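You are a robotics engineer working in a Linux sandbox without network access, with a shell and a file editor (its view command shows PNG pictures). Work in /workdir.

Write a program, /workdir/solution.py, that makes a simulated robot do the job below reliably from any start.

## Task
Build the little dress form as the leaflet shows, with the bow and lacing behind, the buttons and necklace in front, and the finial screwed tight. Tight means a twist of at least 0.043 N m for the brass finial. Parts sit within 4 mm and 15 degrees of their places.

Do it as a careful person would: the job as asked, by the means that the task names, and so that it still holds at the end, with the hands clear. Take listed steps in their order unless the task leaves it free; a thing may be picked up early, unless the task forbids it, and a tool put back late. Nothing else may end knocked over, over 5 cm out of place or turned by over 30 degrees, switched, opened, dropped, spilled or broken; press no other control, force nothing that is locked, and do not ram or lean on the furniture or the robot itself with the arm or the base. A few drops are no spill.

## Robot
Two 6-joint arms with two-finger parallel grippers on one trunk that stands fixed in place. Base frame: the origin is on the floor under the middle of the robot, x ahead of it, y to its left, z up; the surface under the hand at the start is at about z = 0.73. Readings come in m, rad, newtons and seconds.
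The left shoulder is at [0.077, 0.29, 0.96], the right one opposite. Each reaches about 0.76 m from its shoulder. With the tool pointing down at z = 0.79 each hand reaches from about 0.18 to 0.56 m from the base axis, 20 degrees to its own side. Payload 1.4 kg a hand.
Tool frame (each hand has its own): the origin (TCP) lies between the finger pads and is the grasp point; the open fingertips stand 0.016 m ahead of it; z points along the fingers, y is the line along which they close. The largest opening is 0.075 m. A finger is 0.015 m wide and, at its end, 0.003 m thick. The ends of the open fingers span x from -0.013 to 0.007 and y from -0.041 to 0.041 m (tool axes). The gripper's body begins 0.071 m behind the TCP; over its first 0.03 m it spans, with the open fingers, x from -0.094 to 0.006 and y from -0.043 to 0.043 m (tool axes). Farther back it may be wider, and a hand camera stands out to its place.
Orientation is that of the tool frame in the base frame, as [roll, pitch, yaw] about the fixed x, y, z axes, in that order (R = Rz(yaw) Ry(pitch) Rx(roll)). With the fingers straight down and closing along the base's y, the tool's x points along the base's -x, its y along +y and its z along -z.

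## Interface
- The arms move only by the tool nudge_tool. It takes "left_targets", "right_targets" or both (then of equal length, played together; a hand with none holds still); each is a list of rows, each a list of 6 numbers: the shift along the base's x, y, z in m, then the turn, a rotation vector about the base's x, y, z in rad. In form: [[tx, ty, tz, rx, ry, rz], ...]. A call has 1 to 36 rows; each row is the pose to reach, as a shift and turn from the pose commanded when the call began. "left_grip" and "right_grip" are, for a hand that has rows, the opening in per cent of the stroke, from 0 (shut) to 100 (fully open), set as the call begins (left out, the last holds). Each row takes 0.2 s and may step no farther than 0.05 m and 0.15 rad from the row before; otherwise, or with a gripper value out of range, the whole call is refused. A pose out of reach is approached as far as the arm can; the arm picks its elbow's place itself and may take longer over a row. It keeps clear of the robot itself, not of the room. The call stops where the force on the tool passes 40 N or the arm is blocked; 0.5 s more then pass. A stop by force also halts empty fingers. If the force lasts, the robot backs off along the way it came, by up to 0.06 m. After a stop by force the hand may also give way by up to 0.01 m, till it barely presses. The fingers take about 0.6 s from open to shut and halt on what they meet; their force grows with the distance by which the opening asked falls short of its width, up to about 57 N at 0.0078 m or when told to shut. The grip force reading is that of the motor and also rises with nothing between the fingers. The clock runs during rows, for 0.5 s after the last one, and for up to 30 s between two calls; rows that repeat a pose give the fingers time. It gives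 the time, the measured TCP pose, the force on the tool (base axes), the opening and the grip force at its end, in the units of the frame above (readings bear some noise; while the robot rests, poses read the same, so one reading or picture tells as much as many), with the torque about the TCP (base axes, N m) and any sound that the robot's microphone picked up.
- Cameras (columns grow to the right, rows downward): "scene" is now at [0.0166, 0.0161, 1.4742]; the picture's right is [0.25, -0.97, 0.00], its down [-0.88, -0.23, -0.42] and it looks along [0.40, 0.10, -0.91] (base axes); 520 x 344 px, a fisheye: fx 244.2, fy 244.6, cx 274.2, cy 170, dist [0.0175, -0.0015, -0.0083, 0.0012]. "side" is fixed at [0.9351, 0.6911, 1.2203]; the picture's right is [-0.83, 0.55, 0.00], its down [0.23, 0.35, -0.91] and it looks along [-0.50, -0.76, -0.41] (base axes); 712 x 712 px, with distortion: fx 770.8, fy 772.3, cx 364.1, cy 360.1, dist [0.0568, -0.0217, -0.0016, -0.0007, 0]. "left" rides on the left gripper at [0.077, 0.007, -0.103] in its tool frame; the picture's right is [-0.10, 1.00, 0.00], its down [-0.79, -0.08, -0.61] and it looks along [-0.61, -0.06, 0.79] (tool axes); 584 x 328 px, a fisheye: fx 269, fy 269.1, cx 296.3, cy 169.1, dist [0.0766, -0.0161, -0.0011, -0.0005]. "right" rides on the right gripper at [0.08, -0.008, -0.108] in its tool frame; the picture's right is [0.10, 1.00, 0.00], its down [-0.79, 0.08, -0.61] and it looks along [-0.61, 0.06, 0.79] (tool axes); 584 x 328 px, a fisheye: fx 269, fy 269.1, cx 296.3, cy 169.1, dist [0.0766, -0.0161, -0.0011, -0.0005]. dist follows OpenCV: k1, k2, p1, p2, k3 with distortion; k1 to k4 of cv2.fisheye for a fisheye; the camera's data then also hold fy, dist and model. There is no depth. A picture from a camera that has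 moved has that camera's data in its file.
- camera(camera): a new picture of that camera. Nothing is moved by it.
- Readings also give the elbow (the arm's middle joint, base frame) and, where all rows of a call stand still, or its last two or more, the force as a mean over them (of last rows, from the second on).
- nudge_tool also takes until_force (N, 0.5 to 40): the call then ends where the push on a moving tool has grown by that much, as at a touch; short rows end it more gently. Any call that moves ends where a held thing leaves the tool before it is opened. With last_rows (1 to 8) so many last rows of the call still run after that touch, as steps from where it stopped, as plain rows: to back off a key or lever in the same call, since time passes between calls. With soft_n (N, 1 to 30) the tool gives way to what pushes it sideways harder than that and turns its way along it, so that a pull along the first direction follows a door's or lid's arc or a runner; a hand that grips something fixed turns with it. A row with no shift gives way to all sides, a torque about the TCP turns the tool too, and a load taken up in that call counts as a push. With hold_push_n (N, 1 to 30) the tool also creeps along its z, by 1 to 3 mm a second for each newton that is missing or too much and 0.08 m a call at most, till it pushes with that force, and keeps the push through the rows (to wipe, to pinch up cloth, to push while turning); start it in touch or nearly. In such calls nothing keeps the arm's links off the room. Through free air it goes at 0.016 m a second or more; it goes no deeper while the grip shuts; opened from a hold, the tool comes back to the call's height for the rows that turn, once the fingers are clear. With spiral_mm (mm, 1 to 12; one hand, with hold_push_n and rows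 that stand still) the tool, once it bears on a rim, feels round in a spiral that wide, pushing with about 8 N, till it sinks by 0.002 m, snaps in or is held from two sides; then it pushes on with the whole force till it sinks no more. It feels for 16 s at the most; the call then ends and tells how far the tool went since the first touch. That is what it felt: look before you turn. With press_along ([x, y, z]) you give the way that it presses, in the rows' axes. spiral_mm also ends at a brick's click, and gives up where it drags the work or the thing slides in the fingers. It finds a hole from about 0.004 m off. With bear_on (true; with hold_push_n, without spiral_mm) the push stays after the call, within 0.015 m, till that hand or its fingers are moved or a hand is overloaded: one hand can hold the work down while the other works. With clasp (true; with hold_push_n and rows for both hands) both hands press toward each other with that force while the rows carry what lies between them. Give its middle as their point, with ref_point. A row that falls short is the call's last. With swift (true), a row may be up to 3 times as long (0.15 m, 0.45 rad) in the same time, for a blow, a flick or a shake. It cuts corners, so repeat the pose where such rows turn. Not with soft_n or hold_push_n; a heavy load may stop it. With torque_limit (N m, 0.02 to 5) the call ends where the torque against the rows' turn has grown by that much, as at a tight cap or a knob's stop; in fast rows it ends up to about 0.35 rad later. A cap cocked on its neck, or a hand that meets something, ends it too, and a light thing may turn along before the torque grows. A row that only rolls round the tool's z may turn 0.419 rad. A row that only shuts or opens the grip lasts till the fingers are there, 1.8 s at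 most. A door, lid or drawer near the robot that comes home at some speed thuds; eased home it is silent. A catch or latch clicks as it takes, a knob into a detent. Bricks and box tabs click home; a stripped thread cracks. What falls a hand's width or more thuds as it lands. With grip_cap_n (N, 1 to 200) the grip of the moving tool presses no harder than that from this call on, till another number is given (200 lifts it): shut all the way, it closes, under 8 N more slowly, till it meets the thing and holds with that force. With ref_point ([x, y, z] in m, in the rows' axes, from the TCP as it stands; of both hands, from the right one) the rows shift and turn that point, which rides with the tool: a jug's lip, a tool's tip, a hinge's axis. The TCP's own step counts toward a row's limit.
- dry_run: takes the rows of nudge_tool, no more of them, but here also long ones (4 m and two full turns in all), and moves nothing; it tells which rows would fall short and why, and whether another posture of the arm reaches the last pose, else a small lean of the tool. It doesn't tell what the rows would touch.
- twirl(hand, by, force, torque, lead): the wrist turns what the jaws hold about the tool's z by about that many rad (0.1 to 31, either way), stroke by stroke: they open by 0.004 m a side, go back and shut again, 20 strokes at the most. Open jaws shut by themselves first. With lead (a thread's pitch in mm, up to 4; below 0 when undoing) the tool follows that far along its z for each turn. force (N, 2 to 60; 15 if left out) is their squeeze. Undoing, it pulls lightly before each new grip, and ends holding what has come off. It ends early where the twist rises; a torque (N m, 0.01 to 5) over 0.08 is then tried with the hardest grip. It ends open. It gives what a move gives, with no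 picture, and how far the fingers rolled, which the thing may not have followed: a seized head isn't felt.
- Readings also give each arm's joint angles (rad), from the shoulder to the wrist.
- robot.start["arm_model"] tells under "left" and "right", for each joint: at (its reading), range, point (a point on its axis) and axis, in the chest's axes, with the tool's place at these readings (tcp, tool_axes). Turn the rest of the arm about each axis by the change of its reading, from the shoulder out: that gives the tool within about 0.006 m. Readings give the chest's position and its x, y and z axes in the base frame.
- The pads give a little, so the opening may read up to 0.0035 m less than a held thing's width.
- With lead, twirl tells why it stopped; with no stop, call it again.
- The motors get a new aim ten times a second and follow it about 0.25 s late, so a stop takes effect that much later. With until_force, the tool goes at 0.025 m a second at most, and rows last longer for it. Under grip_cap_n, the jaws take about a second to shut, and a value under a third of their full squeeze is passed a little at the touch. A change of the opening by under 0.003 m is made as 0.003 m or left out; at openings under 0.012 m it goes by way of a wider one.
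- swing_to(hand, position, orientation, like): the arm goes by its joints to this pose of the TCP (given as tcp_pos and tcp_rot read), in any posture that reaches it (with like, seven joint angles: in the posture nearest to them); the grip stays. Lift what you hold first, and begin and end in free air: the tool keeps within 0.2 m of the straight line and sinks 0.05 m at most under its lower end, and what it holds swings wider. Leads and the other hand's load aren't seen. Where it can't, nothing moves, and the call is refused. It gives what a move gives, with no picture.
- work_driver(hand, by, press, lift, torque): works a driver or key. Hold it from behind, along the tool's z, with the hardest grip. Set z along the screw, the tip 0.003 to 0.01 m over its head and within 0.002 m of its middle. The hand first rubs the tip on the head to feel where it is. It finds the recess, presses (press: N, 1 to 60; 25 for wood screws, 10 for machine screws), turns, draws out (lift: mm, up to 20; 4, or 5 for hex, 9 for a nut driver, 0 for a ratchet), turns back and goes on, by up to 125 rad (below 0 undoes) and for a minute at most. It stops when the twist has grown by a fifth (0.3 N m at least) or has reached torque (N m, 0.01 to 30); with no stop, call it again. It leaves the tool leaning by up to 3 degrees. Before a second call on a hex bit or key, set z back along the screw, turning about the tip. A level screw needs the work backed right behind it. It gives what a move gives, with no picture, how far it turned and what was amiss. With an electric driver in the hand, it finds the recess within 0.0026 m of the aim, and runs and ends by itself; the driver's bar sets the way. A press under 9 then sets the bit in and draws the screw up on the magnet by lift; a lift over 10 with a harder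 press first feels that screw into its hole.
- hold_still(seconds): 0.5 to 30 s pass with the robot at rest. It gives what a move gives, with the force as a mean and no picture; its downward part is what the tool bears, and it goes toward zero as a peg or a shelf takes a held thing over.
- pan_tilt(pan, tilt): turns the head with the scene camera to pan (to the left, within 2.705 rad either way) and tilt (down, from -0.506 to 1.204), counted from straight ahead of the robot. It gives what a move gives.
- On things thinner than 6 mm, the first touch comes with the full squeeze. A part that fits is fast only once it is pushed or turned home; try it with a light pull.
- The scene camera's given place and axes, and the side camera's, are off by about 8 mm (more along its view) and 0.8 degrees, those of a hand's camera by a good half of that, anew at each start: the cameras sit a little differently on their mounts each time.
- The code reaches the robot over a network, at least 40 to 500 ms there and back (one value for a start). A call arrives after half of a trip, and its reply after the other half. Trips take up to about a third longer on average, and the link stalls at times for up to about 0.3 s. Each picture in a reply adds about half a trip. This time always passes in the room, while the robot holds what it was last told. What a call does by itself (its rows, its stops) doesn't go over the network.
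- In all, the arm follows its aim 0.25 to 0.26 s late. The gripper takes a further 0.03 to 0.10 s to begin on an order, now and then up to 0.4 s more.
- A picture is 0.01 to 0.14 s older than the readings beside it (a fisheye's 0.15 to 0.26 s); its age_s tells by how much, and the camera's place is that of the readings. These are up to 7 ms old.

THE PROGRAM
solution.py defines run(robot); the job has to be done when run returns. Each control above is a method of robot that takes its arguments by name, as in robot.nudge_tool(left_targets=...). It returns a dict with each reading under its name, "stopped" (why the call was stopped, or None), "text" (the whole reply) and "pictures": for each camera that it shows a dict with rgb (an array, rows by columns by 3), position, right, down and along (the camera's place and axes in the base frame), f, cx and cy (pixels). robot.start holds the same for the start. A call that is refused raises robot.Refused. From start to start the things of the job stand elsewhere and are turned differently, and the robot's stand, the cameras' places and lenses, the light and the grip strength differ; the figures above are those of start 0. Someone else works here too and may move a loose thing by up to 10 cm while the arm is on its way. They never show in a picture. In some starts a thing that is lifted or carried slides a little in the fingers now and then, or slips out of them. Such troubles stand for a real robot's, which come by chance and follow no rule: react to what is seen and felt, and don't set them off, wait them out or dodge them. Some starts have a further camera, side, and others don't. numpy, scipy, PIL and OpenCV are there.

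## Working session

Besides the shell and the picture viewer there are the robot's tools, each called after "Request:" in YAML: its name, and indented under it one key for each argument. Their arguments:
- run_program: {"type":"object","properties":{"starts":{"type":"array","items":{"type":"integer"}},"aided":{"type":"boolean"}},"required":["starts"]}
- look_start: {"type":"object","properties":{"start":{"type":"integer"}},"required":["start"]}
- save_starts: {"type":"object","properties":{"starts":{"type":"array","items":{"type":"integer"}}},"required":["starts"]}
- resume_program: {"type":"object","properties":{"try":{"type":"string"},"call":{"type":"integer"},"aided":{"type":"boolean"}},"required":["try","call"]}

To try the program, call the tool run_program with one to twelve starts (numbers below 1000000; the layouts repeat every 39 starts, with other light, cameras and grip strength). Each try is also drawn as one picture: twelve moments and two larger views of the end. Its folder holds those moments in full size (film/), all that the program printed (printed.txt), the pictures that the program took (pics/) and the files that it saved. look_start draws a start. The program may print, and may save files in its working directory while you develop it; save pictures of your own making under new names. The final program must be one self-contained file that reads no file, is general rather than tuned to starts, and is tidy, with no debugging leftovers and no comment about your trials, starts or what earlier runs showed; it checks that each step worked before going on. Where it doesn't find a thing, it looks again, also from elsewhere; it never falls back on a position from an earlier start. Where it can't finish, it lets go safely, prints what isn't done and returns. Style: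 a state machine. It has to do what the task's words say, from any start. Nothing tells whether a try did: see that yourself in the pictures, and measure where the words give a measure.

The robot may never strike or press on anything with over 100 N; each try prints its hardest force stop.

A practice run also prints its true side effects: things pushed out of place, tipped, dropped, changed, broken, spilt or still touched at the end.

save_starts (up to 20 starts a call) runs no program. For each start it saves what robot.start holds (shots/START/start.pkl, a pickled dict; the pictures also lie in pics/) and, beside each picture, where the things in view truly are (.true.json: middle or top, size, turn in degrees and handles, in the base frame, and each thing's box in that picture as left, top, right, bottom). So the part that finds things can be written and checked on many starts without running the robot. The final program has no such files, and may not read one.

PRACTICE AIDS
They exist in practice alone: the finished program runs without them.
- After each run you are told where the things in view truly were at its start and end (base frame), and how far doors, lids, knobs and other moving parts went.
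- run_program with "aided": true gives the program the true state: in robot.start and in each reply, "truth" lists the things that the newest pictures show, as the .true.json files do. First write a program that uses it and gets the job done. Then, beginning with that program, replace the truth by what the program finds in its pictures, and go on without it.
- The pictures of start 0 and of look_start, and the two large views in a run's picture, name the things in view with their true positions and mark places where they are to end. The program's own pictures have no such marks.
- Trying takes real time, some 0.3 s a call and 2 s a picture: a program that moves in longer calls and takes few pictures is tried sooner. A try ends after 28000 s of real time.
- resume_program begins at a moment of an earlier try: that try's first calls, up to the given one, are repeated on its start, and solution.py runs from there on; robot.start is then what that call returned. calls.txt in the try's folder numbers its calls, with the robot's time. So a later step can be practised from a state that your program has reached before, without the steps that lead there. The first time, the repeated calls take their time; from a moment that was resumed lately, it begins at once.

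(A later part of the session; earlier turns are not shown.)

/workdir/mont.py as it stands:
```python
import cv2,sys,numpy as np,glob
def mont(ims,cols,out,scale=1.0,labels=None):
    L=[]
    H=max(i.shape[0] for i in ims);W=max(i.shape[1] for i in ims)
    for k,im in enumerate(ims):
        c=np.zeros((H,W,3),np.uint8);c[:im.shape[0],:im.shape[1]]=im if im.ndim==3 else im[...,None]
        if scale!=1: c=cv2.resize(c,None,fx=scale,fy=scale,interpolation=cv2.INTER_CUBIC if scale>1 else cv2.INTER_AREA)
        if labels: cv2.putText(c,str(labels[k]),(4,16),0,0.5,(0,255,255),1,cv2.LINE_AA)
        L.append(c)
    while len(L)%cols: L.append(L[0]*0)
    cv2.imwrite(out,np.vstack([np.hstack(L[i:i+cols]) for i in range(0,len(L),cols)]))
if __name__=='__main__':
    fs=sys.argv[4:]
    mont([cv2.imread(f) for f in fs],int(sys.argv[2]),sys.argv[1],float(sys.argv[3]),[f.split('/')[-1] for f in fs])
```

```bash
cd /workdir; cat dev/util.py dev/x_full.py dev/logged.py; cat dev/v_over.py dev/v_crop.py
```

```text
import sys; sys.path.insert(0,'/workdir')
import core
from core import *
import pickle, time
from mont import mont
np.set_printoptions(precision=2,suppress=True,linewidth=190)
TN={'cast foot':'foot','turned column':'column','large skirt hoop':'large hoop','middle skirt hoop':'middle hoop','small skirt hoop':'small hoop','hip block':'hip','corset block':'corset','bust block':'bust','neck piece':'neck','brass finial':'finial','teal project board':'board'}
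OFF={'hip':-.005,'corset':.0026,'bust':.0033}
def tpose(t):
    n=TN[t['name']];y=np.radians(t['yaw']);o=OFF.get(n,0)
    if n=='board': return pose(rot(UP*y),[*t['centre'][:2],.739])
    if n=='finial' and t['tilt']>60:
        R=rot(UP*y)@rot([0,np.pi/2,0]);return pose(R,np.array(t['centre'])-R[:,2]*.011)
    return pose(rot(UP*y),[t['centre'][0]-o*np.sin(y),t['centre'][1]+o*np.cos(y),t['foot_top_z'][0]])
def readlog(path):
    L=[]
    with open(path,'rb') as f:
        while True:
            try: x=pickle.load(f)
            except EOFError: break
            if isinstance(x,list): L+=x
            else: L.append(x)
    return L
def old_views(run):
    """views of the hand cameras in an old log, with the truth at that time"""
    L=readlog(f'/workdir/runs/{run}/log.pkl');post={};T={};out=[]
    for name,k,r in L:
        if 't' in r:
            for h in SIDE:
                q=np.array(r[h+'_joint angles'])[JOINTS_READ]
                sense=np.clip(post[h].sense+(q-post[h].q)/.004,-1,1) if h in post else np.zeros(6)
                post[h]=Posture(q,sense,r[h+'_width'])
        now=set()
        for t in r.get('truth',[]):
            if t['name'] in TN: T[TN[t['name']]]=t;now.add(TN[t['name']])
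        if name=='camera' and k['camera'] in SIDE:
            v=View(k['camera'],r['pictures'][k['camera']],post);v.truth=dict(T);v.now=now;v.tag=r.get('tag','');out.append(v)
    return out
def dots(im,uv,col,s):
    for u in uv:
        if np.all(np.abs(u)<5000): cv2.circle(im,tuple(int(round(((a+.5)*s-.5)*8)) for a in u),int(5+s),col,-1,cv2.LINE_AA,3)
def overlay(b,v,s=1.5,names=None,mask=False,gamma=.7):
    im=cv2.resize((255*(v.image[:,:,::-1]/255.)**gamma).astype(np.uint8),None,fx=s,fy=s,interpolation=cv2.INTER_CUBIC)
    v.aim(b);fr={n:b.place(n) for n in b.parts()}
    if mask:
        m=cv2.resize(v.covered,im.shape[1::-1]);im[cv2.morphologyEx(m,cv2.MORPH_GRADIENT,np.ones((2,2),np.uint8))>0]=(255,0,255)
    for n in names or ['board',v.hand]+b.parts():
        if n is None: continue
        t=Trace(v,b,n);t.drop_hidden(v,fr)
        if len(t)<3: continue
        t.link(b,b.motion(v.camera));t.measure(v,3);w=t.match(np.zeros(len(b.cov)),.8)[1]
        dots(im,t.pixels[w>.5],(0,255,0),s);dots(im,t.pixels[w<=.5],(0,0,255),s)
    return im
def brief(seen): return ' '.join(f'{n[:3]}:{s.support:.2f}/{s.points}' for n,s in seen.items())
def err(A,B): return gap(A,B)*np.r_[[1000]*3,[57.3]*3]
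class Fake:
    def __init__(s,st): s.start=st
    def camera(s,camera): return s.start
class End(BaseException): pass
class Replay:
    class Refused(Exception): pass
    def __init__(s,run): s.L=readlog(f'/workdir/runs/{run}/log.pkl');s.start=s.L[0][2];s.i=0;s.truth={};s.off=0;s._t(s.start)
    def _t(s,r):
        for t in r.get('truth',[]) or []: s.truth[TN.get(t['name'],t['name'])]=t
    def __getattr__(s,name):
        def call(**k):
            s.i+=1
            if s.i>=len(s.L): raise End('log ends')
            n,kk,r=s.L[s.i]
            if n!=name or k.get('camera')!=kk.get('camera'): raise End(f'diverged at {s.i}: {name} {k.get("camera")} vs {n} {kk.get("camera")}')
            s._t(r);return r
        return call
def survey_of(run):
    """belief after the head pictures, hand views and truth of a survey log"""
    L=readlog(f'/workdir/runs/{run}/log.pkl');f=Fake(L[0][2]);rig=Rig(f);b=rig.belief;V=[];T={}
    for name,k,r in L:
        for t in r.get('truth',[]) or []: T.setdefault(TN.get(t['name'],t['name']),t)
        if 't' in r:
            rig.reading=r
            for h in SIDE:
                q=rig.angles(h);b.move_arm(h,Posture(q,sense_after(b.posture[h].sense,[q-b.posture[h].q])[-1],rig.width(h)))
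        if name=='camera':
            f.start=r;v=rig.picture(k['camera'])
            if v.hand: V.append(v)
            elif not V: find_board(b,v)
            if len(V)==10: break
    return b,V,T
import glob,os
SURVEYS=sorted(os.path.basename(p) for p in glob.glob('/workdir/runs/02[34]_*'))
def crop(b,v,point,half=40,s=4,names=(),gamma=.8):
    """enlarged crop round a world point, with the outlines of some things"""
    v.aim(b);u=v.pixels(point);M=np.array([[s,0,(half-u[0])*s],[0,s,(half-u[1])*s]])
    im=cv2.warpAffine((255*(v.image[:,:,::-1]/255.)**gamma).astype(np.uint8),M,(2*half*s,)*2,flags=cv2.INTER_CUBIC)
    fr={n:b.place(n) for n in b.parts()}
    for n in names:
        if n not in b.value: continue
        t=Trace(v,b,n);t.drop_hidden(v,fr)
        if len(t)<3: continue
        t.link(b,b.motion(v.camera));t.measure(v,3);w=t.match(np.zeros(len(b.cov)),.8)[1]
        for p,ww in zip(t.pixels,w): cv2.circle(im,tuple(np.round((M@np.r_[p,1])*8).astype(int)),9,(0,255,0) if ww>.5 else (0,0,255),-1,cv2.LINE_AA,3)
    return im
def unplain(d):
    b=object.__new__(Belief);b.__dict__=dict(d,posture={h:Posture(*p) for h,p in d['posture'].items()});return b
def looks_of(run):
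    """{call number: (belief after the look, view)} of a full run"""
    L=readlog(f'/workdir/runs/{run}/log.pkl');out={}
    for n,hand,d in readlog(f'/workdir/runs/{run}/beliefs.pkl'):
        b=unplain(d);v=View(hand,L[n][2]['pictures'][hand],b.posture);v.truth={TN[t['name']]:t for t in L[n][2].get('truth',[]) or [] if t['name'] in TN};out[n]=(b,v)
    return out
def snap_of(run,n=None):
    fs=sorted(glob.glob(f'/workdir/runs/{run}/snap_*.pkl'));f=fs[-1] if n is None else [x for x in fs if int(x[-8:-4])>=n][0]
    return unplain(pickle.load(open(f,'rb'))['belief'])
def twist_looks(run):
    out=[]
    for k,d,hand,image,lens,truth in pickle.load(open(f'/tmp/tw_{run}.pkl','rb')):
        b=unplain(d);v=object.__new__(View);v.__dict__=dict(hand=hand,camera=hand+' camera',image=image.astype(np.float32),lens=lens,postures=dict(b.posture),masks=[],truth=truth);v.aim(b);out.append((k,b,v))
    return out
TW=sorted(os.path.basename(p)[3:-4] for p in glob.glob('/tmp/tw_*.pkl'))
import sys as _sys
_TN={'cast foot':'foot','turned column':'column','large skirt hoop':'large hoop','middle skirt hoop':'middle hoop','small skirt hoop':'small hoop','hip block':'hip','corset block':'corset','bust block':'bust','neck piece':'neck','brass finial':'finial','teal project board':'board'}
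_OFF={'hip':-.005,'corset':.0026,'bust':.0033}
_SNAP=None
_run=run;_D={};_T0=_time.time()
def _note(*a):
    f=_D.setdefault('f',None) or _D.__setitem__('f',open('notes.txt','w')) or _D['f']
    r=_D['robot'];print(f"[{r.n} t{_D['rig'].reading['t']:.0f} c{_time.process_time():.0f}]",*a,file=f,flush=True)
def _plain(b): return dict(b.__dict__,posture={h:tuple(p) for h,p in b.posture.items()})
def _truth_errors(b,r):
    T={_TN[t['name']]:t for t in r.last.get('truth',[]) or [] if t['name'] in _TN};o=[]
    for n in b.parts():
        if n in T and (b.parent[n]!='board' or n==_D.get('name') or n=='foot'):
            t=T[n];F=b.place(n);h=HEIGHT[n]+(0 if n=='finial' else .008 if n=='neck' else .011)
            c=carry(F,np.array([0,-_OFF.get(n,0),h/2]));e=(c-np.array(t['centre']))*1000
            y=wrap(np.degrees(yaw_of(F))-t['yaw'],360 if n in FACED else 90)
            o.append(f"{n[:3]}({e[0]:.1f},{e[1]:.1f},{e[2]:.1f}|{y:.0f}|{lean_of(F)*57.3:.0f}/{t['tilt']})")
    return ' '.join(o[:1]+o[1:][-3:])
def _wrap(owner,name,after=None,before=None):
    f=getattr(owner,name)
    def g(*a,**k):
        if before: before(*a,**k)
        x=f(*a,**k)
        if after: after(x,*a,**k)
        return x
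    setattr(owner,name,g)
def _looked(v,rig,hand,skip=()):
    b=rig.belief;want=[n for n in v.seen if n in (hand,'board',_D.get('name')) or (n in ORDER and b.parent[n]!='board')]
    bad=[n for n in v.seen if n not in want and v.seen[n].support<.5 and v.seen[n].points>25]
    _note('look',hand[0],' '.join(f'{n[:3]}:{v.seen[n].support:.2f}/{v.seen[n].closeness:.2f}/{v.seen[n].points}' for n in want[:2]+want[2:][-3:]+bad),'||',_truth_errors(b,_D['robot']))
    _pickle.dump((_D['robot'].n,hand,_plain(b)),_D['bf']);_D['bf'].flush()
def _state(name):
    def before(s):
        m=s.move;extra=''
        if name=='fetch':
            _D['name']=m.hold.name;T=s.belief.place(m.hold.name)@m.turn@m.grasp
            extra=f"{m.hold.name} {m.hand} ease {m.ease:.2f} tilt {np.degrees(np.arctan2(-T[2,0],-T[2,2])):.0f} skew {np.degrees(wrap(yaw_of(m.turn),np.pi/2)):.0f} "+('seat' if m.spot is None else f'spot {m.spot[:2,3]*1000} lean {lean_of(m.spot)*57.3:.0f}')
        if name=='recover': extra=str(s.setback)+' @'+' < '.join(f'{x.name}:{x.lineno}' for x in _traceback.extract_tb(s.setback.__traceback__)[:0:-1])
        _note('STATE',name,extra)
        if name=='decide' and not any(s.belief.held(h) for h in SIDE):
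            _pickle.dump(dict(belief=_plain(s.belief),aims=s.rig.aims,tight=s.tight,last_places=s.last_places,turns=s.turns,start=_D['start']),open(f"snap_{_D['robot'].n:04d}.pkl",'wb'))
    return before
def _hooks():
    me=_sys.modules[__name__] if __name__ in _sys.modules else None
    G=type('G',(),{'__getattr__':lambda s,k:globals()[k],'__setattr__':lambda s,k,v:globals().__setitem__(k,v)})()
    _wrap(Rig,'look',_looked)
    _wrap(Rig,'glide',lambda x,rig,hand,*tools,**k:_note('glide',hand[0],'miss',miss_of(rig.belief,hand,tools[-1])*1000,gap(tools[-1],rig.belief.place(hand))[3:]*57.3))
    _wrap(Rig,'travel',lambda x,rig,hand,goal,*a,**k:_note('travel',hand[0],'off',(rig.belief.joints(hand)-goal)*57.3))
    _wrap(Rig,'grip',lambda x,rig,hand,o:_note('grip',hand[0],f'{o*1000:.0f} -> {rig.width(hand)*1000:.1f}'))
    _wrap(G,'read_twist',lambda x,rig,*a:_note('twist unclear') if x is None else _note('twist',x*57.3,f'wind {wind_up(x)*57.3:.1f} thread {thread_left(rig.belief)*1000:.1f}',[(t['name'][:3],t['yaw']) for t in _D['robot'].last.get('truth',[]) or [] if 'hoop' in t['name'] or 'bust' in t['name'] or 'foot' in t['name'] or 'neck' in t['name']],_truth_errors(rig.belief,_D['robot'])))
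    _wrap(G,'socket_yaw',lambda x,*a:_note('socket',x[0]*57.3,x[1]))
    _wrap(G,'watch',lambda x,*a,**k:_note('watch',x))
    _wrap(G,'find_on_form',lambda x,*a,**k:_note('find_on_form',x))
    _wrap(Search,'find',lambda x,S,*a,**k:_note('found',' '.join(f'{n[:3]}:{max(g.score for g in S.log if g.name==n):.2f}'+('' if n in S.belief.value else '(MISSING)') for n in ORDER if any(g.name==n for g in S.log))))
    _wrap(G,'calibrate',lambda x,*a,**k:_note('calibrate',x))
    for n in ('find_board','survey','search','decide','fetch','stage','put_aside','fit','take_finial','screw','inspect','straighten','recover','examine','finish'): _wrap(Builder,n,before=_state(n))
_DROPS={}
def _drops():
    import os
    todo=dict(_DROPS.get(int(os.getcwd().split('start')[-1].split('_')[0]),{}));follow=Rig.follow
    def f(rig,hand,path,speeds,opening=None,rest=1):
        name=rig.belief.held(hand)
        if name not in todo or len(path)<40 or np.ndim(speeds)==0: return follow(rig,hand,path,speeds,opening,rest)
        k=max(int(todo.pop(name)*len(path)),3)
        follow(rig,hand,path[:k],speeds[:k],None,0);_note('DROP',name,rig.belief.place(name)[:3,3]*1000)
        follow(rig,hand,path[k:k+4],speeds[k:k+4],rig.width(hand)+.008,0);rig.grip(hand,0.)
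        raise Setback('the arm stopped: a held thing left the tool')
    Rig.follow=f
def run(robot):
    if _DROPS: _drops()
    robot=_D['robot']=Logged(robot);_D['bf']=open('beliefs.pkl','wb');_hooks()
    _D['start']=robot.start;snap=_pickle.load(open(_SNAP,'rb')) if _SNAP else None
    if snap: now=robot.start;robot.start=_D['start']=dict(now,pictures=snap['start']['pictures'])
    builder=Builder(robot);_D['rig']=rig=builder.rig
    if snap:
        robot.start=snap['start'];rig.blank=Rig(robot).blank
        rig.belief.__dict__=dict(snap['belief'],posture={h:Posture(*p) for h,p in snap['belief']['posture'].items()})
        rig.aims=snap['aims'];builder.tight=snap['tight'];builder.last_places=snap['last_places'];builder.turns=snap.get('turns',0);builder.tumbled=True;builder.find_board=builder.decide
    try: builder.run()
    except Exception: _traceback.print_exc(file=_sys.stdout)
    import resource;_note('END rss',resource.getrusage(resource.RUSAGE_SELF).ru_maxrss//1024,'wall',round(_time.time()-_T0))

import pickle as _pickle, time as _time, traceback as _traceback
np.set_printoptions(precision=1,suppress=True,linewidth=190)
_CAP=900
class Logged:
    def __init__(s,robot):
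        s._r=robot;s.start=robot.start;s.Refused=robot.Refused;s._f=open('log.pkl','wb');s.n=0;s.truth={};s._put('start',{},robot.start)
    def _put(s,name,k,r):
        _pickle.dump((name,k,r),s._f);s._f.flush();s.last=r
        for t in r.get('truth',[]) or []: s.truth[t['name']]=t
    def __getattr__(s,name):
        def call(**k):
            if s.n>=_CAP: raise RuntimeError('call cap')
            r=getattr(s._r,name)(**k);s.n+=1;s._put(name,k,r);return r
        return call
from util import *
run=sys.argv[1];Ls=looks_of(run);ims=[]
for n in map(int,sys.argv[2:]):
    b,v=Ls[n];ims.append(overlay(b,v,1.5))
cols=2;rows=[np.hstack(ims[i:i+cols]+[0*ims[0]]*(cols-len(ims[i:i+cols]))) for i in range(0,len(ims),cols)]
cv2.imwrite('/tmp/v.png',np.vstack(rows))
from util import *
run,name=sys.argv[1:3];name=name.replace('_',' ');Ls=looks_of(run);ims=[];lab=[]
for n in map(int,sys.argv[3:]):
    b,v=Ls[n];p=carry(b.place(name),HEIGHT[name]/2*UP);ims.append(crop(b,v,p,50,4,b.parts()));lab.append(f'{n}{v.hand[0]}')
mont(ims,4,'/tmp/v.png',labels=lab)
```

```bash
cd /workdir; cat src/40_belief.py src/50_vision.py
```

```text
# ---------------------------------------------------------------------------------------
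# The belief: a Kalman filter over the arms' errors and a tree of poses.
# ---------------------------------------------------------------------------------------

Posture = namedtuple("Posture", "q sense width")

# An arm's errors: for each joint an offset, a sag for each N m, its play and what is left
# over and changes with each move; then a shift of the whole arm.
ARM_MEAN = DEG * np.r_[np.zeros(6), 0, 0.03, 0.09, 0.2, 0.1, 0, np.full(6, 0.06), np.zeros(9)]
ARM_SIGMA = np.r_[DEG * np.array([0.7, 0.7, 0.7, 2.7, 2.7, 2.7, 0, 0.02, 0.04, 0.12, 0.15, 0]),
                  np.full(6, 0.07 * DEG), DEG * np.array([0.12, 0.13, 0.12, 0.16, 0.18, 0.2]),
                  np.full(3, 0.012)]
SLACK, SLACK_SPAN = slice(18, 24), 0.05


def sigmas(across, up, lean, yaw):
    """The uncertainty of a pose, from mm and degrees."""
    return np.array([across * MM, across * MM, up * MM, lean * DEG, lean * DEG, yaw * DEG])


class Belief:
    """Named values with one joint covariance.  A pose is kept in its parent's frame."""

    def __init__(self):
        self.value, self.parent, self.slot, self.posture = {}, {}, {}, {}
        self.cov = np.zeros((0, 0))
        for hand, side in SIDE.items():
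            self.put(hand, ARM_MEAN, ARM_SIGMA)
            self.put(hand + " camera", camera_mount(side), sigmas(3.7, 4.7, 0.45, 0.4), hand)

    def copy(self):
        twin = object.__new__(Belief)
        twin.__dict__ = {key: item.copy() for key, item in self.__dict__.items()}
        return twin

    def restore(self, earlier):
        self.__dict__ = earlier.copy().__dict__

    def put(self, name, value, sigma, parent=None):
        """Sets a value anew, forgetting all that was known of it."""
        if name not in self.slot:
            self.slot[name] = slice(len(self.cov), len(self.cov) + len(sigma))
            self.cov = np.pad(self.cov, (0, len(sigma)))
        own = self.slot[name]
        self.value[name], self.parent[name] = value, parent
        self.cov[own] = self.cov[:, own] = 0
        self.cov[own, own] = np.diag(np.square(sigma))

    def forget(self, name):
        self.value.pop(name, None)
        self.parent.pop(name, None)

    def parts(self):
        return [name for name in ORDER if name in self.value]

    def root(self, name):
        """The lowest part of those that a part is built on."""
        return self.root(self.parent[name]) if self.parent[name] in ORDER else name

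    def held(self, hand):
        return next((name for name in self.parts() if self.parent[name] == hand), None)

    def correct(self, step):
        for name, value in self.value.items():
            own = step[self.slot[name]]
            self.value[name] = value + own if name in SIDE else nudged(value, own)

    def move_arm(self, hand, posture):
        """Takes over new readings; the joints' slack changes the more, the farther they went."""
        went = abs(posture.q - self.posture[hand].q) if hand in self.posture else np.ones(6)
        kept = 0.95 * np.exp(-went / SLACK_SPAN)
        slack = np.arange(len(self.cov))[self.slot[hand]][SLACK]
        self.cov[slack] *= kept[:, None]
        self.cov[:, slack] *= kept
        self.cov[slack, slack] += (1 - kept**2) * ARM_SIGMA[SLACK] ** 2
        self.value[hand] = self.value[hand].copy()
        self.value[hand][SLACK] *= kept
        self.posture[hand] = posture

    def shake_arm(self, hand, factor):
        """Allows for the joints lying so many times farther off their readings than usual."""
        slack = np.arange(len(self.cov))[self.slot[hand]][SLACK]
        self.cov[slack, slack] += (factor * ARM_SIGMA[SLACK]) ** 2

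    @staticmethod
    def joint_terms(hand, q, sense, went=0.0):
        """What each of an arm's four kinds of joint error is multiplied by."""
        torques = gravity_torques(forward(SIDE[hand], q))
        return np.stack(np.broadcast_arrays(1.0, torques, -sense, np.exp(-went / SLACK_SPAN)), -2)

    def joint_error(self, hand, q, sense, went=0.0):
        return (self.joint_terms(hand, q, sense, went) * self.value[hand][:24].reshape(4, 6)).sum(-2)

    def joints(self, hand):
        """The arm's true joint angles."""
        q, sense, _ = self.posture[hand]
        return q + self.joint_error(hand, q, sense)

    def arm_shift(self, hand):
        return self.value[hand][24:]

    def solve(self, hand, tool):
        """The true joint angles that bring the tool to a pose."""
        return inverse(SIDE[hand], shift(-self.arm_shift(hand)) @ tool)

    def place(self, name):
        """The pose of a thing, or of a hand's tool, in the base frame."""
        if name is None:
            return np.eye(4)
        if name in SIDE:
            return shift(self.arm_shift(name)) @ forward(SIDE[name], self.joints(name)).tool
        return self.place(self.parent[name]) @ self.value[name]

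    def motion(self, name):
        """How a thing moves (about the base's origin) with each number of the belief."""
        if name is None:
            return np.zeros((6, len(self.cov)))
        result = self.motion(self.parent[name])
        if name in SIDE:
            chain = forward(SIDE[name], self.joints(name))
            joints = np.c_[np.cross(chain.pivots + self.arm_shift(name), chain.axes), chain.axes].T
            terms = self.joint_terms(name, *self.posture[name][:2])
            result[:, self.slot[name]] = np.hstack([joints * term for term in terms] + [np.eye(6, 3)])
        else:
            result[:, self.slot[name]] = self._own_motion(name)
        return result

    def _own_motion(self, name):
        above = self.place(self.parent[name])
        turn, origin = above[:3, :3], carry(above, self.value[name][:3, 3])
        return np.block([[turn, skew(origin) @ turn], [np.zeros((3, 3)), turn]])

    def hand_over(self, name, parent):
        """Lets a thing, where it is now, ride on another one."""
        relative = self.motion(name) - self.motion(parent)
        self.value[name] = invert(self.place(parent)) @ self.place(name)
        self.parent[name] = parent
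        change = np.eye(len(self.cov))
        change[self.slot[name]] = np.linalg.solve(self._own_motion(name), relative)
        self.cov = change @ self.cov @ change.T

    def loosen(self, name, sigma, about=None):
        """Allows for a thing having moved in its parent's frame, turning about a point there."""
        lever = np.zeros(3) if about is None else about - self.value[name][:3, 3]
        effect = np.block([[np.eye(3), skew(lever)], [np.zeros((3, 3)), np.eye(3)]]) * sigma
        self.cov[self.slot[name], self.slot[name]] += effect @ effect.T

    def loosen_turn(self, name, sigma):
        """Allows for a thing having turned about its own axis."""
        effect = np.r_[0, 0, 0, sigma * self.value[name][:3, 2]]
        self.cov[self.slot[name], self.slot[name]] += np.outer(effect, effect)

    def fade(self, name, home, kept):
        """Lets a thing go back toward a pose, keeping these shares of its offset and of its doubt."""
        own = self.slot[name]
        self.value[name] = nudged(home, kept * gap(home, self.value[name]))
        self.cov[own] *= kept[:, None]
        self.cov[:, own] *= kept

    def pin(self, name, value, sigma):
        """Takes in that a thing has this pose in its parent's frame, as surely as sigma says."""
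        own = self.slot[name]
        gain = self.cov[:, own] @ np.linalg.inv(self.cov[own, own] + np.diag(np.square(sigma)))
        self.correct(gain @ gap(self.value[name], value))
        self.cov = self.cov - gain @ self.cov[own]

    def doubt(self, name):
        return np.sqrt(np.diag(self.cov)[self.slot[name]])


# ---------------------------------------------------------------------------------------
# Pictures, and how their edges correct the belief.
# ---------------------------------------------------------------------------------------

class Lens:
    """A fisheye lens."""

    def __init__(self, picture):
        self.focal = np.array([picture["f"], picture["fy"]])
        self.centre = np.array([picture["cx"], picture["cy"]])
        self.size = np.array(picture["rgb"].shape[1::-1])
        self.bend = np.r_[picture["dist"][::-1], 1.0]

    def pixels(self, points):
        aside = np.hypot(points[..., 0], points[..., 1]) + 1e-9
        angle = np.minimum(np.arctan2(aside, points[..., 2]), 1.4)
        scale = angle * np.polyval(self.bend, angle**2) / aside
        return points[..., :2] * scale[..., None] * self.focal + self.centre

    def rays(self, pixels):
        flat = (pixels - self.centre) / self.focal
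        angle = bent = length(flat) + 1e-9
        for _ in range(8):
            angle = bent / np.polyval(self.bend, np.minimum(angle, 1.4) ** 2)
        return np.concatenate([flat * (np.sin(angle) / bent)[..., None], np.cos(angle)[..., None]], -1)

    def shows(self, pixels, border=4):
        inside = ((pixels > border) & (pixels < self.size - 1 - border)).all(-1)
        return inside & (length(pixels - self.centre) < 1.08 * self.focal[0] - border)


def sample(image, pixels, method=cv2.INTER_LINEAR):
    """An image's values at pixels of any leading shape."""
    flat = pixels.reshape(-1, 2).astype(np.float32)
    padded = np.resize(flat, (len(flat) // 512 + 1, 512, 2))
    values = cv2.remap(image, padded, None, method, borderMode=cv2.BORDER_REPLICATE)
    return values.reshape((-1,) + image.shape[2:])[:len(flat)].reshape(pixels.shape[:-1] + image.shape[2:])


def hand_outline(width):
    """Corners (tool frame) of the convex pieces of a hand's front end."""
    root = [(6, 0, -70), (6, 26, -70), (6, 26, -52), (-2, 26, -39), (-60, 0, -45)]
    pieces = [MM * np.array([(8, y, z) for y in (-58, 0, 58) for z in (-66, -100)])]
    for side, (pad, back) in FINGER_EDGES.items():
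        for piece in (pad + back[:3], pad[2:] + back[2:] + root):
            pieces.append((MM * np.array(piece) + (0, width / 2, 0)) * (1, side, 1))
    return pieces


class View:
    """One picture, with the arms' readings at that time."""

    def __init__(self, source, picture, postures):
        self.hand = source if source in SIDE else None
        self.camera = source + " camera"
        self.image, self.lens = picture["rgb"].astype(np.float32), Lens(picture)
        self.postures = dict(postures)
        self.frame = self.covered = self.balls = None
        self.masks = []

    def aim(self, belief):
        """Works out where the camera was and what the robot itself, or a mask, hides."""
        self.frame = belief.place(self.camera)
        self.covered = np.zeros(self.image.shape[:2], np.uint8)
        masks = list(self.masks)
        for hand in (each for each in SIDE if each == self.hand or belief.held(each)):
            to_camera = invert(self.frame) @ belief.place(hand)
            aside = invert(to_camera)[1, 3]
            for piece in hand_outline(self.postures[hand].width):
                corners = carry(to_camera, piece)
                if corners[:, 2].min() > 0.02 and np.sign(piece[:, 1].sum()) * aside > -0.03:
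                    masks.append(self.lens.pixels(corners))
        for corners in masks:
            cv2.fillConvexPoly(self.covered, cv2.convexHull(corners.round().astype(np.int32)), 1)
        self.covered = cv2.dilate(self.covered, np.ones((7, 7), np.uint8))
        self.balls = np.vstack([placed_balls(belief, hand) for hand in SIDE if hand != self.hand])

    def pixels(self, points):
        return self.lens.pixels(carry(invert(self.frame), points))

    def shows(self, pixels):
        return self.lens.shows(pixels) & (sample(self.covered, pixels, cv2.INTER_NEAREST) == 0)

    def sees(self, points):
        """Which points are in the picture and not behind the robot."""
        free, eye = self.shows(self.pixels(points)), self.frame[:3, 3]
        free[free] = ~behind_balls(points[free], eye, self.balls) & ~behind_chest(points[free], eye)
        return free


def placed_balls(belief, hand, q=None):
    q = belief.joints(hand) if q is None else q
    centres, radii = arm_balls(SIDE[hand], q, hand_balls(belief.posture[hand].width))
    return np.c_[centres + belief.arm_shift(hand), radii]


def behind_balls(points, eye, balls):
    rays, centres = points - eye, balls[:, :3] - eye
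    along = unit(rays) @ centres.T
    aside = dot(centres, centres) - along**2
    return ((aside < (balls[:, 3] + 2 * MM) ** 2) & (along > 0) & (along < length(rays)[:, None])).any(1)


CHEST_MIDDLE, CHEST_HALF = np.array([0.035, 0.0, 0.825]), np.array([0.125, 0.43, 0.032])


def behind_chest(points, eye):
    ends = (CHEST_MIDDLE + np.outer([-1, 1], CHEST_HALF + 0.01) - eye)[:, None] / (points - eye + 1e-9)
    enter, leave = ends.min(0).max(-1), ends.max(0).min(-1)
    return (enter < leave) & (enter < 1) & (leave > 0)


class Trace:
    """A thing's visible contour in a view, and the edges found across it."""

    def __init__(self, view, belief, name, frame=None):
        self.name, self.own = name, name == view.hand
        self.frame = belief.place(name) if frame is None else frame
        shape = finger_shape(view.postures[name].width) if self.own else SHAPES[name]
        eye = view.frame[:3, 3]
        own_eye = carry(invert(self.frame), eye)
        contour = shape.contour(own_eye)
        points = carry(self.frame, contour.points)
        scale = view.lens.focal[0] / length(points - eye)
        shown = np.diff(np.floor(np.cumsum(contour.spacing * scale / 2.5)), prepend=-1) > 0
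        self.whole = shown.sum()
        if not self.own:
            shown[shown] = view.sees(points[shown])
        if shape.rows is not None and shown.any():
            shown[shown] = ~shape.hides(contour.points[shown], own_eye)
        self.index = np.flatnonzero(shown)
        self.points, self.kind, self.scale = points[shown], contour.kind[shown], scale[shown]
        self.normals = contour.normals[shown] @ self.frame[:3, :3].T
        self.pixels, self.sightline = view.pixels(self.points), self.frame[:3, 3] - eye
        along = view.pixels(self.points + 1e-4 * np.cross(self.normals, unit(eye - self.points)))
        outward = (view.pixels(self.points + 1e-4 * self.normals) - self.pixels) / 1e-4
        self.across = unit(along - self.pixels)[:, ::-1] * (1, -1)
        gain = dot(self.across, outward)
        self.across *= np.sign(gain)[:, None]
        push = self.normals * abs(gain)[:, None]
        self.slopes = np.c_[push, np.cross(self.points - self.frame[:3, 3], push), self.kind == OUTLINE]
        self.offsets = self.strength = self.motion = None

    def __len__(self):
        return len(self.points)

    def keep(self, chosen):
        for field in ("index", "points", "kind", "scale", "normals", "pixels", "across", "slopes"):
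            setattr(self, field, getattr(self, field)[chosen])

    def drop_hidden(self, view, frames):
        for name, frame in frames.items():
            if name != self.name and len(self):
                back = invert(frame)
                self.keep(~SHAPES[name].hides(carry(back, self.points), carry(back, view.frame[:3, 3])))

    def link(self, belief, camera_motion):
        """Notes how the thing moves before the camera with each number of the belief."""
        self.motion = belief.motion(self.name) - camera_motion
        self.motion[:3] -= skew(self.frame[:3, 3]) @ self.motion[3:]

    def spread(self, cov):
        """By how many pixels the contour may be off."""
        slopes = self.slopes[:, :6]
        return np.sqrt(dot(slopes @ (self.motion @ cov @ self.motion.T), slopes).mean())

    def measure(self, view, reach):
        """Finds the four strongest edges across each point, within reach pixels."""
        half = np.maximum(WIRE_RADIUS * self.scale, 1.0)
        extra = 3 + (min(half.max(), 8) if WIRE in self.kind else 0)
        steps = np.arange(-round(2 * (reach + extra)), round(2 * (reach + extra)) + 1) / 2
        line = self.pixels[:, None] + steps[:, None] * self.across[:, None]
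        aside = self.across[:, None, ::-1] * (1, -1)
        colours = sum(sample(view.image, line + k * aside, cv2.INTER_CUBIC) for k in (-1, 0, 1)).clip(0) / 3
        response = rim_response(colours, reach) if RIM in self.kind else edge_response(colours)
        if self.name == "finial":
            outline = self.kind == OUTLINE
            response[outline] = np.maximum(brass_response(colours[outline]), 0.6 * np.tanh(response[outline]))
        if WIRE in self.kind:
            wires = self.kind == WIRE
            response[wires] = wire_response(colours[wires], half[wires])
        peaks = (response > np.roll(response, 1, 1)) & (response >= np.roll(response, -1, 1))
        peaks = np.where(peaks & (abs(steps) <= reach) & (self.own | view.shows(line)), response, 0)
        best, row = np.argsort(-peaks, 1)[:, :4].clip(1, len(steps) - 2), np.arange(len(self))[:, None]
        before, top, after = (response[row, best + k] for k in (-1, 0, 1))
        between = (before - after) / (2 * np.minimum(before - 2 * top + after, -1e-9))
        self.offsets = steps[best] + between.clip(-0.5, 0.5) / 2
        self.strength = peaks[row, best].clip(0, 1) ** 2

    def match(self, step, sigma):
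        """Each point's offset to its edge and how well it matches, after a step of the belief."""
        return match(self.offsets, self.strength, self.slopes[:, :6] @ (self.motion @ step), sigma)

    def evidence(self, step, sigma):
        """Information matrix and vector on the belief, allowing for faults of the shape."""
        offsets, weights = self.match(step, sigma)
        weights = weights * np.where(self.kind == CREASE, 0.4, 1) / (0.7 * sigma) ** 2
        matrix, vector = self.slopes.T @ (self.slopes * weights[:, None]), self.slopes.T @ (weights * offsets)
        blur = 0.1 * MM + 0.12 / self.scale.mean()
        turn = blur / max(length(self.points - self.frame[:3, 3]).mean(), 0.02)
        faults = np.diag(np.r_[[blur] * 3, [turn] * 3, 0.35] ** 2)
        if self.name in ORDER:
            faults[:3, :3] += np.outer(self.sightline, self.sightline) * (blur / RADIUS[self.name]) ** 2
        soften = np.linalg.inv(np.eye(7) + matrix @ faults)
        return self.motion.T @ (soften @ matrix)[:6, :6] @ self.motion, self.motion.T @ (soften @ vector)[:6]

    def support(self, step):
        """The share of the outline that lies on edges of the picture."""
        firm = self.kind != CREASE
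        return self.match(step, 0.8)[1][firm].sum() / 0.87 / max(firm.sum(), 1)

    def closeness(self, step):
        """A stricter measure than support, to tell like shapes and poses apart."""
        misses = self.offsets - (self.slopes[:, :6] @ (self.motion @ step))[:, None]
        return (self.strength * np.exp(-0.5 * (misses / 0.6) ** 2)).max(1).mean()


def smooth(profiles, sigma, order=0):
    return ndimage.gaussian_filter1d(profiles, sigma, axis=1, order=order, mode="nearest")


def edge_response(colours):
    """Contrast along colour profiles with two samples a pixel; 1 is a clear edge."""
    light = (colours / 255) ** 1.9
    return 9 * length(smooth(light, 1.5, 1)) / (smooth(light.mean(-1), 6) + 0.012)


def rim_response(colours, reach):
    """Like edge_response, but only for a step from the teal baize out to the wooden rim."""
    logs, red = np.log(colours + 12), (colours[..., 0] / 255) ** 1.65
    warming = 20 * smooth(logs[..., 0] - logs[..., 1:].mean(-1), 2, 1)
    brightening = 8 * smooth(red, 1.5, 1) / (smooth(red, 6) + 0.01)
    if reach > 5:
        return np.minimum(2 * warming, 2 * smooth(brightening, 1.5))
    return brightening * (smooth(warming, 3) > 0.2)


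def hues(colours):
    """How much warmer than green, and how much yellower than blue, colours are."""
    return -np.diff(np.log(colours + 15), axis=-1)


def brass_response(colours):
    """Like edge_response, but for a step out of brass, which highlights and shadows don't make."""
    return 20 * length((-smooth(hues(colours), 2, 1)).clip(0))


def wire_response(colours, half):
    """How much each place looks like the middle of a brass wire that is 2 * half pixels wide."""
    yellow = (colours[..., 0] - 0.9 * colours[..., 2]) / (smooth(colours.mean(-1), 8) + 15)
    slope = smooth(yellow, 1.5, 1)
    places, half = np.arange(slope.shape[1]), np.round(2 * half[:, None]).astype(int)
    rise, fall = (np.take_along_axis(slope, (places + way * half).clip(0, places[-1]), 1) for way in (-1, 1))
    return 25 * np.sqrt(rise.clip(0) * (-fall).clip(0))


def match(offsets, strength, expected, sigma):
    """Picks, softly, among each point's edges those near where they are expected."""
    liking = strength * np.exp(-0.5 * ((offsets - expected[..., None]) / sigma) ** 2)
    total = liking.sum(-1)
    return (liking * offsets).sum(-1) / (total + 1e-12), total / (total + 0.15)


def best_start(traces, cov, widths):
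    """The step of the belief that fits best, out of many fits from random beginnings."""
    stride = 1 + sum(map(len, traces)) // 350
    slopes = np.vstack([trace.slopes[:, :6] @ trace.motion for trace in traces])[::stride]
    offsets = np.vstack([trace.offsets for trace in traces])[::stride]
    strength = np.vstack([trace.strength for trace in traces])[::stride]
    variances, axes = np.linalg.eigh(cov)
    root = axes * np.sqrt(variances.clip(0))
    basis = root @ np.linalg.svd(slopes @ root, full_matrices=False)[2][:10].T
    effect = slopes @ basis
    tries = np.random.default_rng(0).normal(size=(48, basis.shape[1])) * np.linspace(0, 1.5, 48)[:, None]
    for width in widths:
        found, weights = match(offsets, strength, tries @ effect.T, width)
        weighted = effect.T * weights[:, None] * stride / (2 * width) ** 2
        tries = np.linalg.solve(np.eye(basis.shape[1]) + weighted @ effect, weighted @ found[..., None])[..., 0]
    fit = match(offsets, strength, tries @ effect.T, widths[-1])[1].sum(1) * stride
    return basis @ tries[np.argmax(0.5 * fit - 0.5 * dot(tries, tries))]


Sighting = namedtuple("Sighting", "support closeness points share")
SUPPORT_NEEDED = 0.5


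def traces_of(belief, view, names):
    view.aim(belief)
    frames, camera_motion = {name: belief.place(name) for name in belief.parts()}, belief.motion(view.camera)
    traces = [Trace(view, belief, name) for name in names]
    for trace in traces:
        trace.drop_hidden(view, frames)
        trace.link(belief, camera_motion)
    return [trace for trace in traces if len(trace) >= 8]


def fit_edges(belief, view, names):
    """One Kalman update by the edges of some things.  Those that don't show are left out."""
    before, prior = belief.copy(), belief.cov
    cov, moved, seen = prior, np.zeros(len(prior)), {}

    def solve(traces, step, width):
        matrix, vector = np.zeros_like(prior), np.zeros(len(prior))
        for trace in traces:
            more_matrix, more_vector = trace.evidence(step, width)
            matrix, vector = matrix + more_matrix, vector + more_vector
        weight = np.eye(len(prior)) + prior @ matrix
        return np.linalg.solve(weight, prior @ vector - moved), weight

    for rounds_left in (3, 2, 1, 0):
        traces = traces_of(belief, view, names)
        if not traces:
            break
        spreads = [trace.spread(cov) for trace in traces]
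        for trace, spread in zip(traces, spreads):
            trace.measure(view, min(3.5 * spread + 2.5, 70))
        spread, step = max(spreads), np.zeros(len(prior))
        width = max(spread / 7, 0.7)
        if spread > 1.2:
            step = best_start(traces, cov, np.geomspace(max(0.6 * spread, width), width, 6))
        for factor in (1.5, 1.2, 1.0):
            step, weight = solve(traces, step, factor * width)
        last = rounds_left == 0 or (rounds_left < 3 and spread < 1.5)
        if last:
            seen = {t.name: Sighting(t.support(step), t.closeness(step), len(t), len(t) / t.whole) for t in traces}
            traces = [trace for trace in traces if seen[trace.name].support > SUPPORT_NEEDED]
            if not traces:
                break
            step, weight = solve(traces, step, width)
        belief.correct(step)
        moved, cov = moved + step, np.linalg.solve(weight, prior)
        if last:
            belief.cov = (cov + cov.T) / 2
            return seen
    belief.restore(before)
    return seen


def mean_support(seen):
    points = sum(sighting.points for sighting in seen.values())
    return sum(sighting.support * sighting.points for sighting in seen.values()) / max(points, 1)


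def track(belief, view, skip=()):
    """Corrects the belief by a view.  Returns how well each thing was seen where it should be.

    The hand's own fingers come first, then the board with all that is known to stand on it,
    which tells where the camera is, and then each thing whose place is in doubt.
    """
    for hand, posture in view.postures.items():
        belief.move_arm(hand, posture)
    seen = {}
    if view.hand and view.postures[view.hand].width > 0.025:
        seen |= fit_edges(belief, view, [view.hand])
    families, board_motion = {}, belief.motion("board")
    firm = ["board"]
    for trace in traces_of(belief, view, [name for name in belief.parts() if name not in skip]):
        trace.link(belief, board_motion)
        root = belief.root(trace.name)
        if belief.parent[root] == "board" and trace.spread(belief.cov) < 2:
            firm.append(trace.name)
        else:
            families.setdefault(root, []).append(trace.name)
    shaken = belief.copy()
    found = fit_edges(belief, view, firm)
    if view.hand and found and mean_support(found) < 0.6:
        shaken.shake_arm(view.hand, 5)
        again = fit_edges(shaken, view, firm)
        if mean_support(again) > max(mean_support(found) + 0.15, 0.6):
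            belief.restore(shaken)
            found = again
    for names in families.values():
        found |= fit_edges(belief, view, names)
    view.aim(belief)
    return seen | found
```

```bash
cd /workdir; awk -F'[][ ]' '$2>=255 && $2<=310' runs/032_start8/notes.txt | cut -c1-260; grep -n -i "slip\|left the tool\|thud" runs/032_start8/calls.txt | head; ls runs/032_start8 runs/032_start8/film
```

```text
[255 t382 c83] glide l miss [0.1 0.8 0.5] [0.1 0.2 0. ]
[256 t384 c83] glide l miss [ 0.4 -0.   1.5] [-0.1  0.1  0. ]
[257 t385 c83] grip l 28 -> 27.9
[258 t387 c83] glide l miss [ 1.3 -0.5 -1.3] [-0.1 -0.3 -0.1]
[259 t387 c83] look l lef:0.97/0.92/109 boa:0.99/0.96/108 sma:0.89/0.65/90 hip:0.89/0.67/89 cor:0.95/0.70/123 || foo(6.9,2.1,0.7|1|0/0) sma(7.3,2.5,0.5|0|0/0) hip(7.1,1.9,0.0|0|0/0) cor(6.8,2.4,0.1|0|0/0)
[260 t387 c83] look r rig:0.95/0.86/108 boa:0.75/0.52/28 sma:0.83/0.55/116 hip:0.91/0.74/58 cor:0.97/0.81/85 || foo(6.9,2.1,0.7|1|0/0) sma(7.3,2.4,0.5|-0|0/0) hip(7.1,1.8,-0.0|-0|0/0) cor(6.8,2.2,-0.1|0|0/0)
[260 t387 c83] STATE decide 
[260 t387 c84] STATE fetch bust left ease 1.00 tilt 30 skew 0 seat
[261 t392 c84] travel l off [-0.1 -0.  -0.1  0.1 -0.  -0.6]
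[262 t392 c84] look l lef:0.99/0.93/109 boa:1.00/0.98/75 bus:0.94/0.74/113 || foo(6.9,2.1,0.7|1|0/0) hip(7.1,1.8,-0.0|-0|0/0) cor(6.8,2.2,-0.1|0|0/0) bus(7.1,1.9,0.6|1|0/0)
[263 t393 c84] glide l miss [0.6 0.6 1.6] [ 0.2 -0.   0.1]
[264 t393 c84] look l lef:0.99/0.94/109 boa:1.00/0.97/71 bus:0.93/0.71/122 || foo(6.9,2.1,0.7|1|0/0) hip(7.1,1.8,-0.0|-0|0/0) cor(6.8,2.2,-0.1|0|0/0) bus(7.2,1.9,0.6|1|0/0)
[265 t395 c84] glide l miss [ 0.2 -0.1  1.6] [ 0.1  0.  -0.2]
[266 t395 c84] look l lef:0.99/0.94/109 boa:0.99/0.93/71 bus:0.91/0.67/124 || foo(6.9,2.2,0.7|1|0/0) hip(7.1,1.8,-0.0|-0|0/0) cor(6.8,2.2,-0.1|0|0/0) bus(7.2,1.9,0.6|1|0/0)
[267 t396 c84] glide l miss [-1.   0.  -1.9] [-0.1 -0.   0.1]
[268 t396 c85] look l lef:0.99/0.93/109 boa:0.99/0.95/70 bus:0.87/0.64/116 || foo(6.9,2.2,0.7|1|0/0) hip(7.1,1.8,-0.0|-0|0/0) cor(6.8,2.2,-0.1|0|0/0) bus(7.1,1.9,0.6|1|0/0)
[269 t398 c85] glide l miss [ 0.7 -0.8 -0.5] [-0.2 -0.3 -0. ]
[270 t398 c85] look l lef:0.99/0.94/109 boa:0.99/0.94/71 bus:0.88/0.66/119 || foo(6.9,2.2,0.7|1|0/0) hip(7.1,1.8,-0.0|-0|0/0) cor(6.8,2.2,-0.1|0|0/0) bus(7.1,1.9,0.6|1|0/0)
[271 t399 c85] glide l miss [ 0.9  0.7 -0.4] [0.3 0.1 0.4]
[272 t400 c85] grip l 0 -> 7.9
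[273 t401 c85] glide l miss [ 1.3 -0.2 -1.4] [-0.   0.3  0.4]
[274 t401 c85] look l boa:1.00/0.98/68 bus:0.96/0.75/104 || foo(6.9,2.2,0.7|1|0/0) hip(7.1,1.8,-0.0|-0|0/0) cor(6.8,2.2,-0.1|0|0/0) bus(7.1,2.3,-0.8|2|1/0)
[274 t401 c85] STATE fit 
[275 t406 c85] travel r off [-0.2 -0.5  0.5 -0.2 -0.2 -0.2]
[276 t409 c85] STATE recover the left arm stopped: stopped in row 11 (left hand): the held thing left the tool; the commanded pose is now the measured one @command:1493 < follow:1508 < travel:1521 < g:2733 < line_up:2186 < fit:2216 < fit:2616 < g:2733
[277 t410 c85] grip l 30 -> 30.0
[278 t414 c85] travel l off [-0.2  0.2 -0.3  0.1 -0.  -0. ]
[278 t414 c85] STATE examine 
[278 t414 c85] STATE decide 
[278 t414 c85] STATE search 
[279 t418 c85] travel l off [ 0.2 -0.2  0.2 -0.1  0.3  0.1]
[281 t421 c85] travel l off [ 0.1  0.1  0.   0.1 -0.1 -0.1]
[283 t425 c86] travel l off [-0.  -0.2  0.2 -0.2  0.1 -0.1]
[284 t428 c86] travel r off [ 0.1 -1.   1.4 -0.6 -0.  -0.1]
[286 t432 c86] travel r off [-0.   0.3 -0.1 -0.1 -0.   0.3]
[287 t432 c92] found bus:0.62
[287 t432 c93] STATE decide 
[287 t432 c96] STATE recover the bust is out of reach as it seems to lie @decide:2587 < g:2733
[288 t446 c96] travel r off [ 0.6  0.2 -0.3 -0.2 -0.1  0.5]
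[288 t446 c96] STATE examine 
[288 t446 c96] STATE decide 
[288 t446 c96] STATE search 
[289 t449 c96] travel l off [ 0.1  0.1 -0.5  0.2 -0.1  0.2]
[291 t452 c96] travel l off [ 0.   0.1 -0.3 -0.  -0.2 -0.4]
[293 t456 c96] travel l off [ 0.1 -0.   0.5 -1.   0.4  0.4]
[294 t460 c96] travel r off [ 0.  -0.  -0.1  0.4  0.1 -0.1]
[296 t463 c96] travel r off [-0.   0.3 -0.1 -0.1  0.2 -0. ]
[297 t463 c102] found bus:0.77
[297 t463 c102] STATE decide 
[297 t463 c104] STATE recover the bust is out of reach as it seems to lie @decide:2587 < g:2733
[298 t474 c104] travel r off [ 0.3  0.1 -0.3  0.1  0.4  0.5]
[298 t474 c104] STATE examine 
[298 t474 c104] STATE decide 
[298 t474 c104] STATE search 
[299 t479 c104] travel l off [ 0.  -0.2  0.1  0.3  0.2  0.2]
[301 t482 c104] travel l off [-0.1 -0.2  0.5 -0.5 -0.   0. ]
[303 t486 c104] travel l off [ 0.5  0.1  0.1 -0.2  0.3  0.6]
[304 t490 c105] travel r off [ 0.1 -0.2  0.3 -0.1 -0.1 -0.1]
[306 t492 c105] travel r off [-0.1  0.   0.  -0.2 -0.3 -0.4]
[307 t492 c111] found bus:0.56
[307 t492 c112] STATE decide 
[307 t492 c114] STATE recover the bust is out of reach as it seems to lie @decide:2587 < g:2733
[308 t506 c115] travel r off [ 0.2 -0.1  0.3 -0.3  0.   0.4]
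[308 t506 c115] STATE examine 
[308 t506 c115] STATE decide 
[308 t506 c115] STATE search 
[309 t509 c115] travel l off [-0.1 -0.2 -0.1  0.3 -0.2 -0. ]
runs/032_start8:
beliefs.pkl
calls.txt
film
film.png
log.pkl
notes.txt
pics
printed.txt
snap_0028.pkl
snap_0049.pkl
snap_0068.pkl
snap_0085.pkl
snap_0110.pkl
snap_0138.pkl
snap_0164.pkl
snap_0169.pkl
snap_0178.pkl
snap_0203.pkl
snap_0231.pkl
snap_0260.pkl
snap_0278.pkl
snap_0287.pkl
snap_0288.pkl
snap_0297.pkl
snap_0298.pkl
snap_0307.pkl
snap_0308.pkl
snap_0317.pkl
snap_0339.pkl
snap_0340.pkl
snap_0349.pkl
snap_0350.pkl
snap_0359.pkl
snap_0360.pkl
snap_0369.pkl
snap_0370.pkl
snap_0379.pkl
snap_0380.pkl
snap_0389.pkl
snap_0390.pkl
snap_0399.pkl
snap_0400.pkl
snap_0409.pkl
snap_0410.pkl
snap_0419.pkl
snap_0420.pkl
snap_0429.pkl
snap_0430.pkl
snap_0439.pkl
snap_0440.pkl
snap_0449.pkl
snap_0450.pkl
snap_0459.pkl
snap_0460.pkl
snap_0469.pkl
snap_0470.pkl
snap_0479.pkl
snap_0480.pkl
snap_0489.pkl
snap_0490.pkl
snap_0499.pkl
snap_0521.pkl
snap_0543.pkl
solution.py

runs/032_start8/film:
00_0s.png
01_27s.png
02_94s.png
03_136s.png
04_195s.png
05_279s.png
06_432s.png
07_599s.png
08_792s.png
09_929s.png
10_1107s.png
11_1227s.png
```

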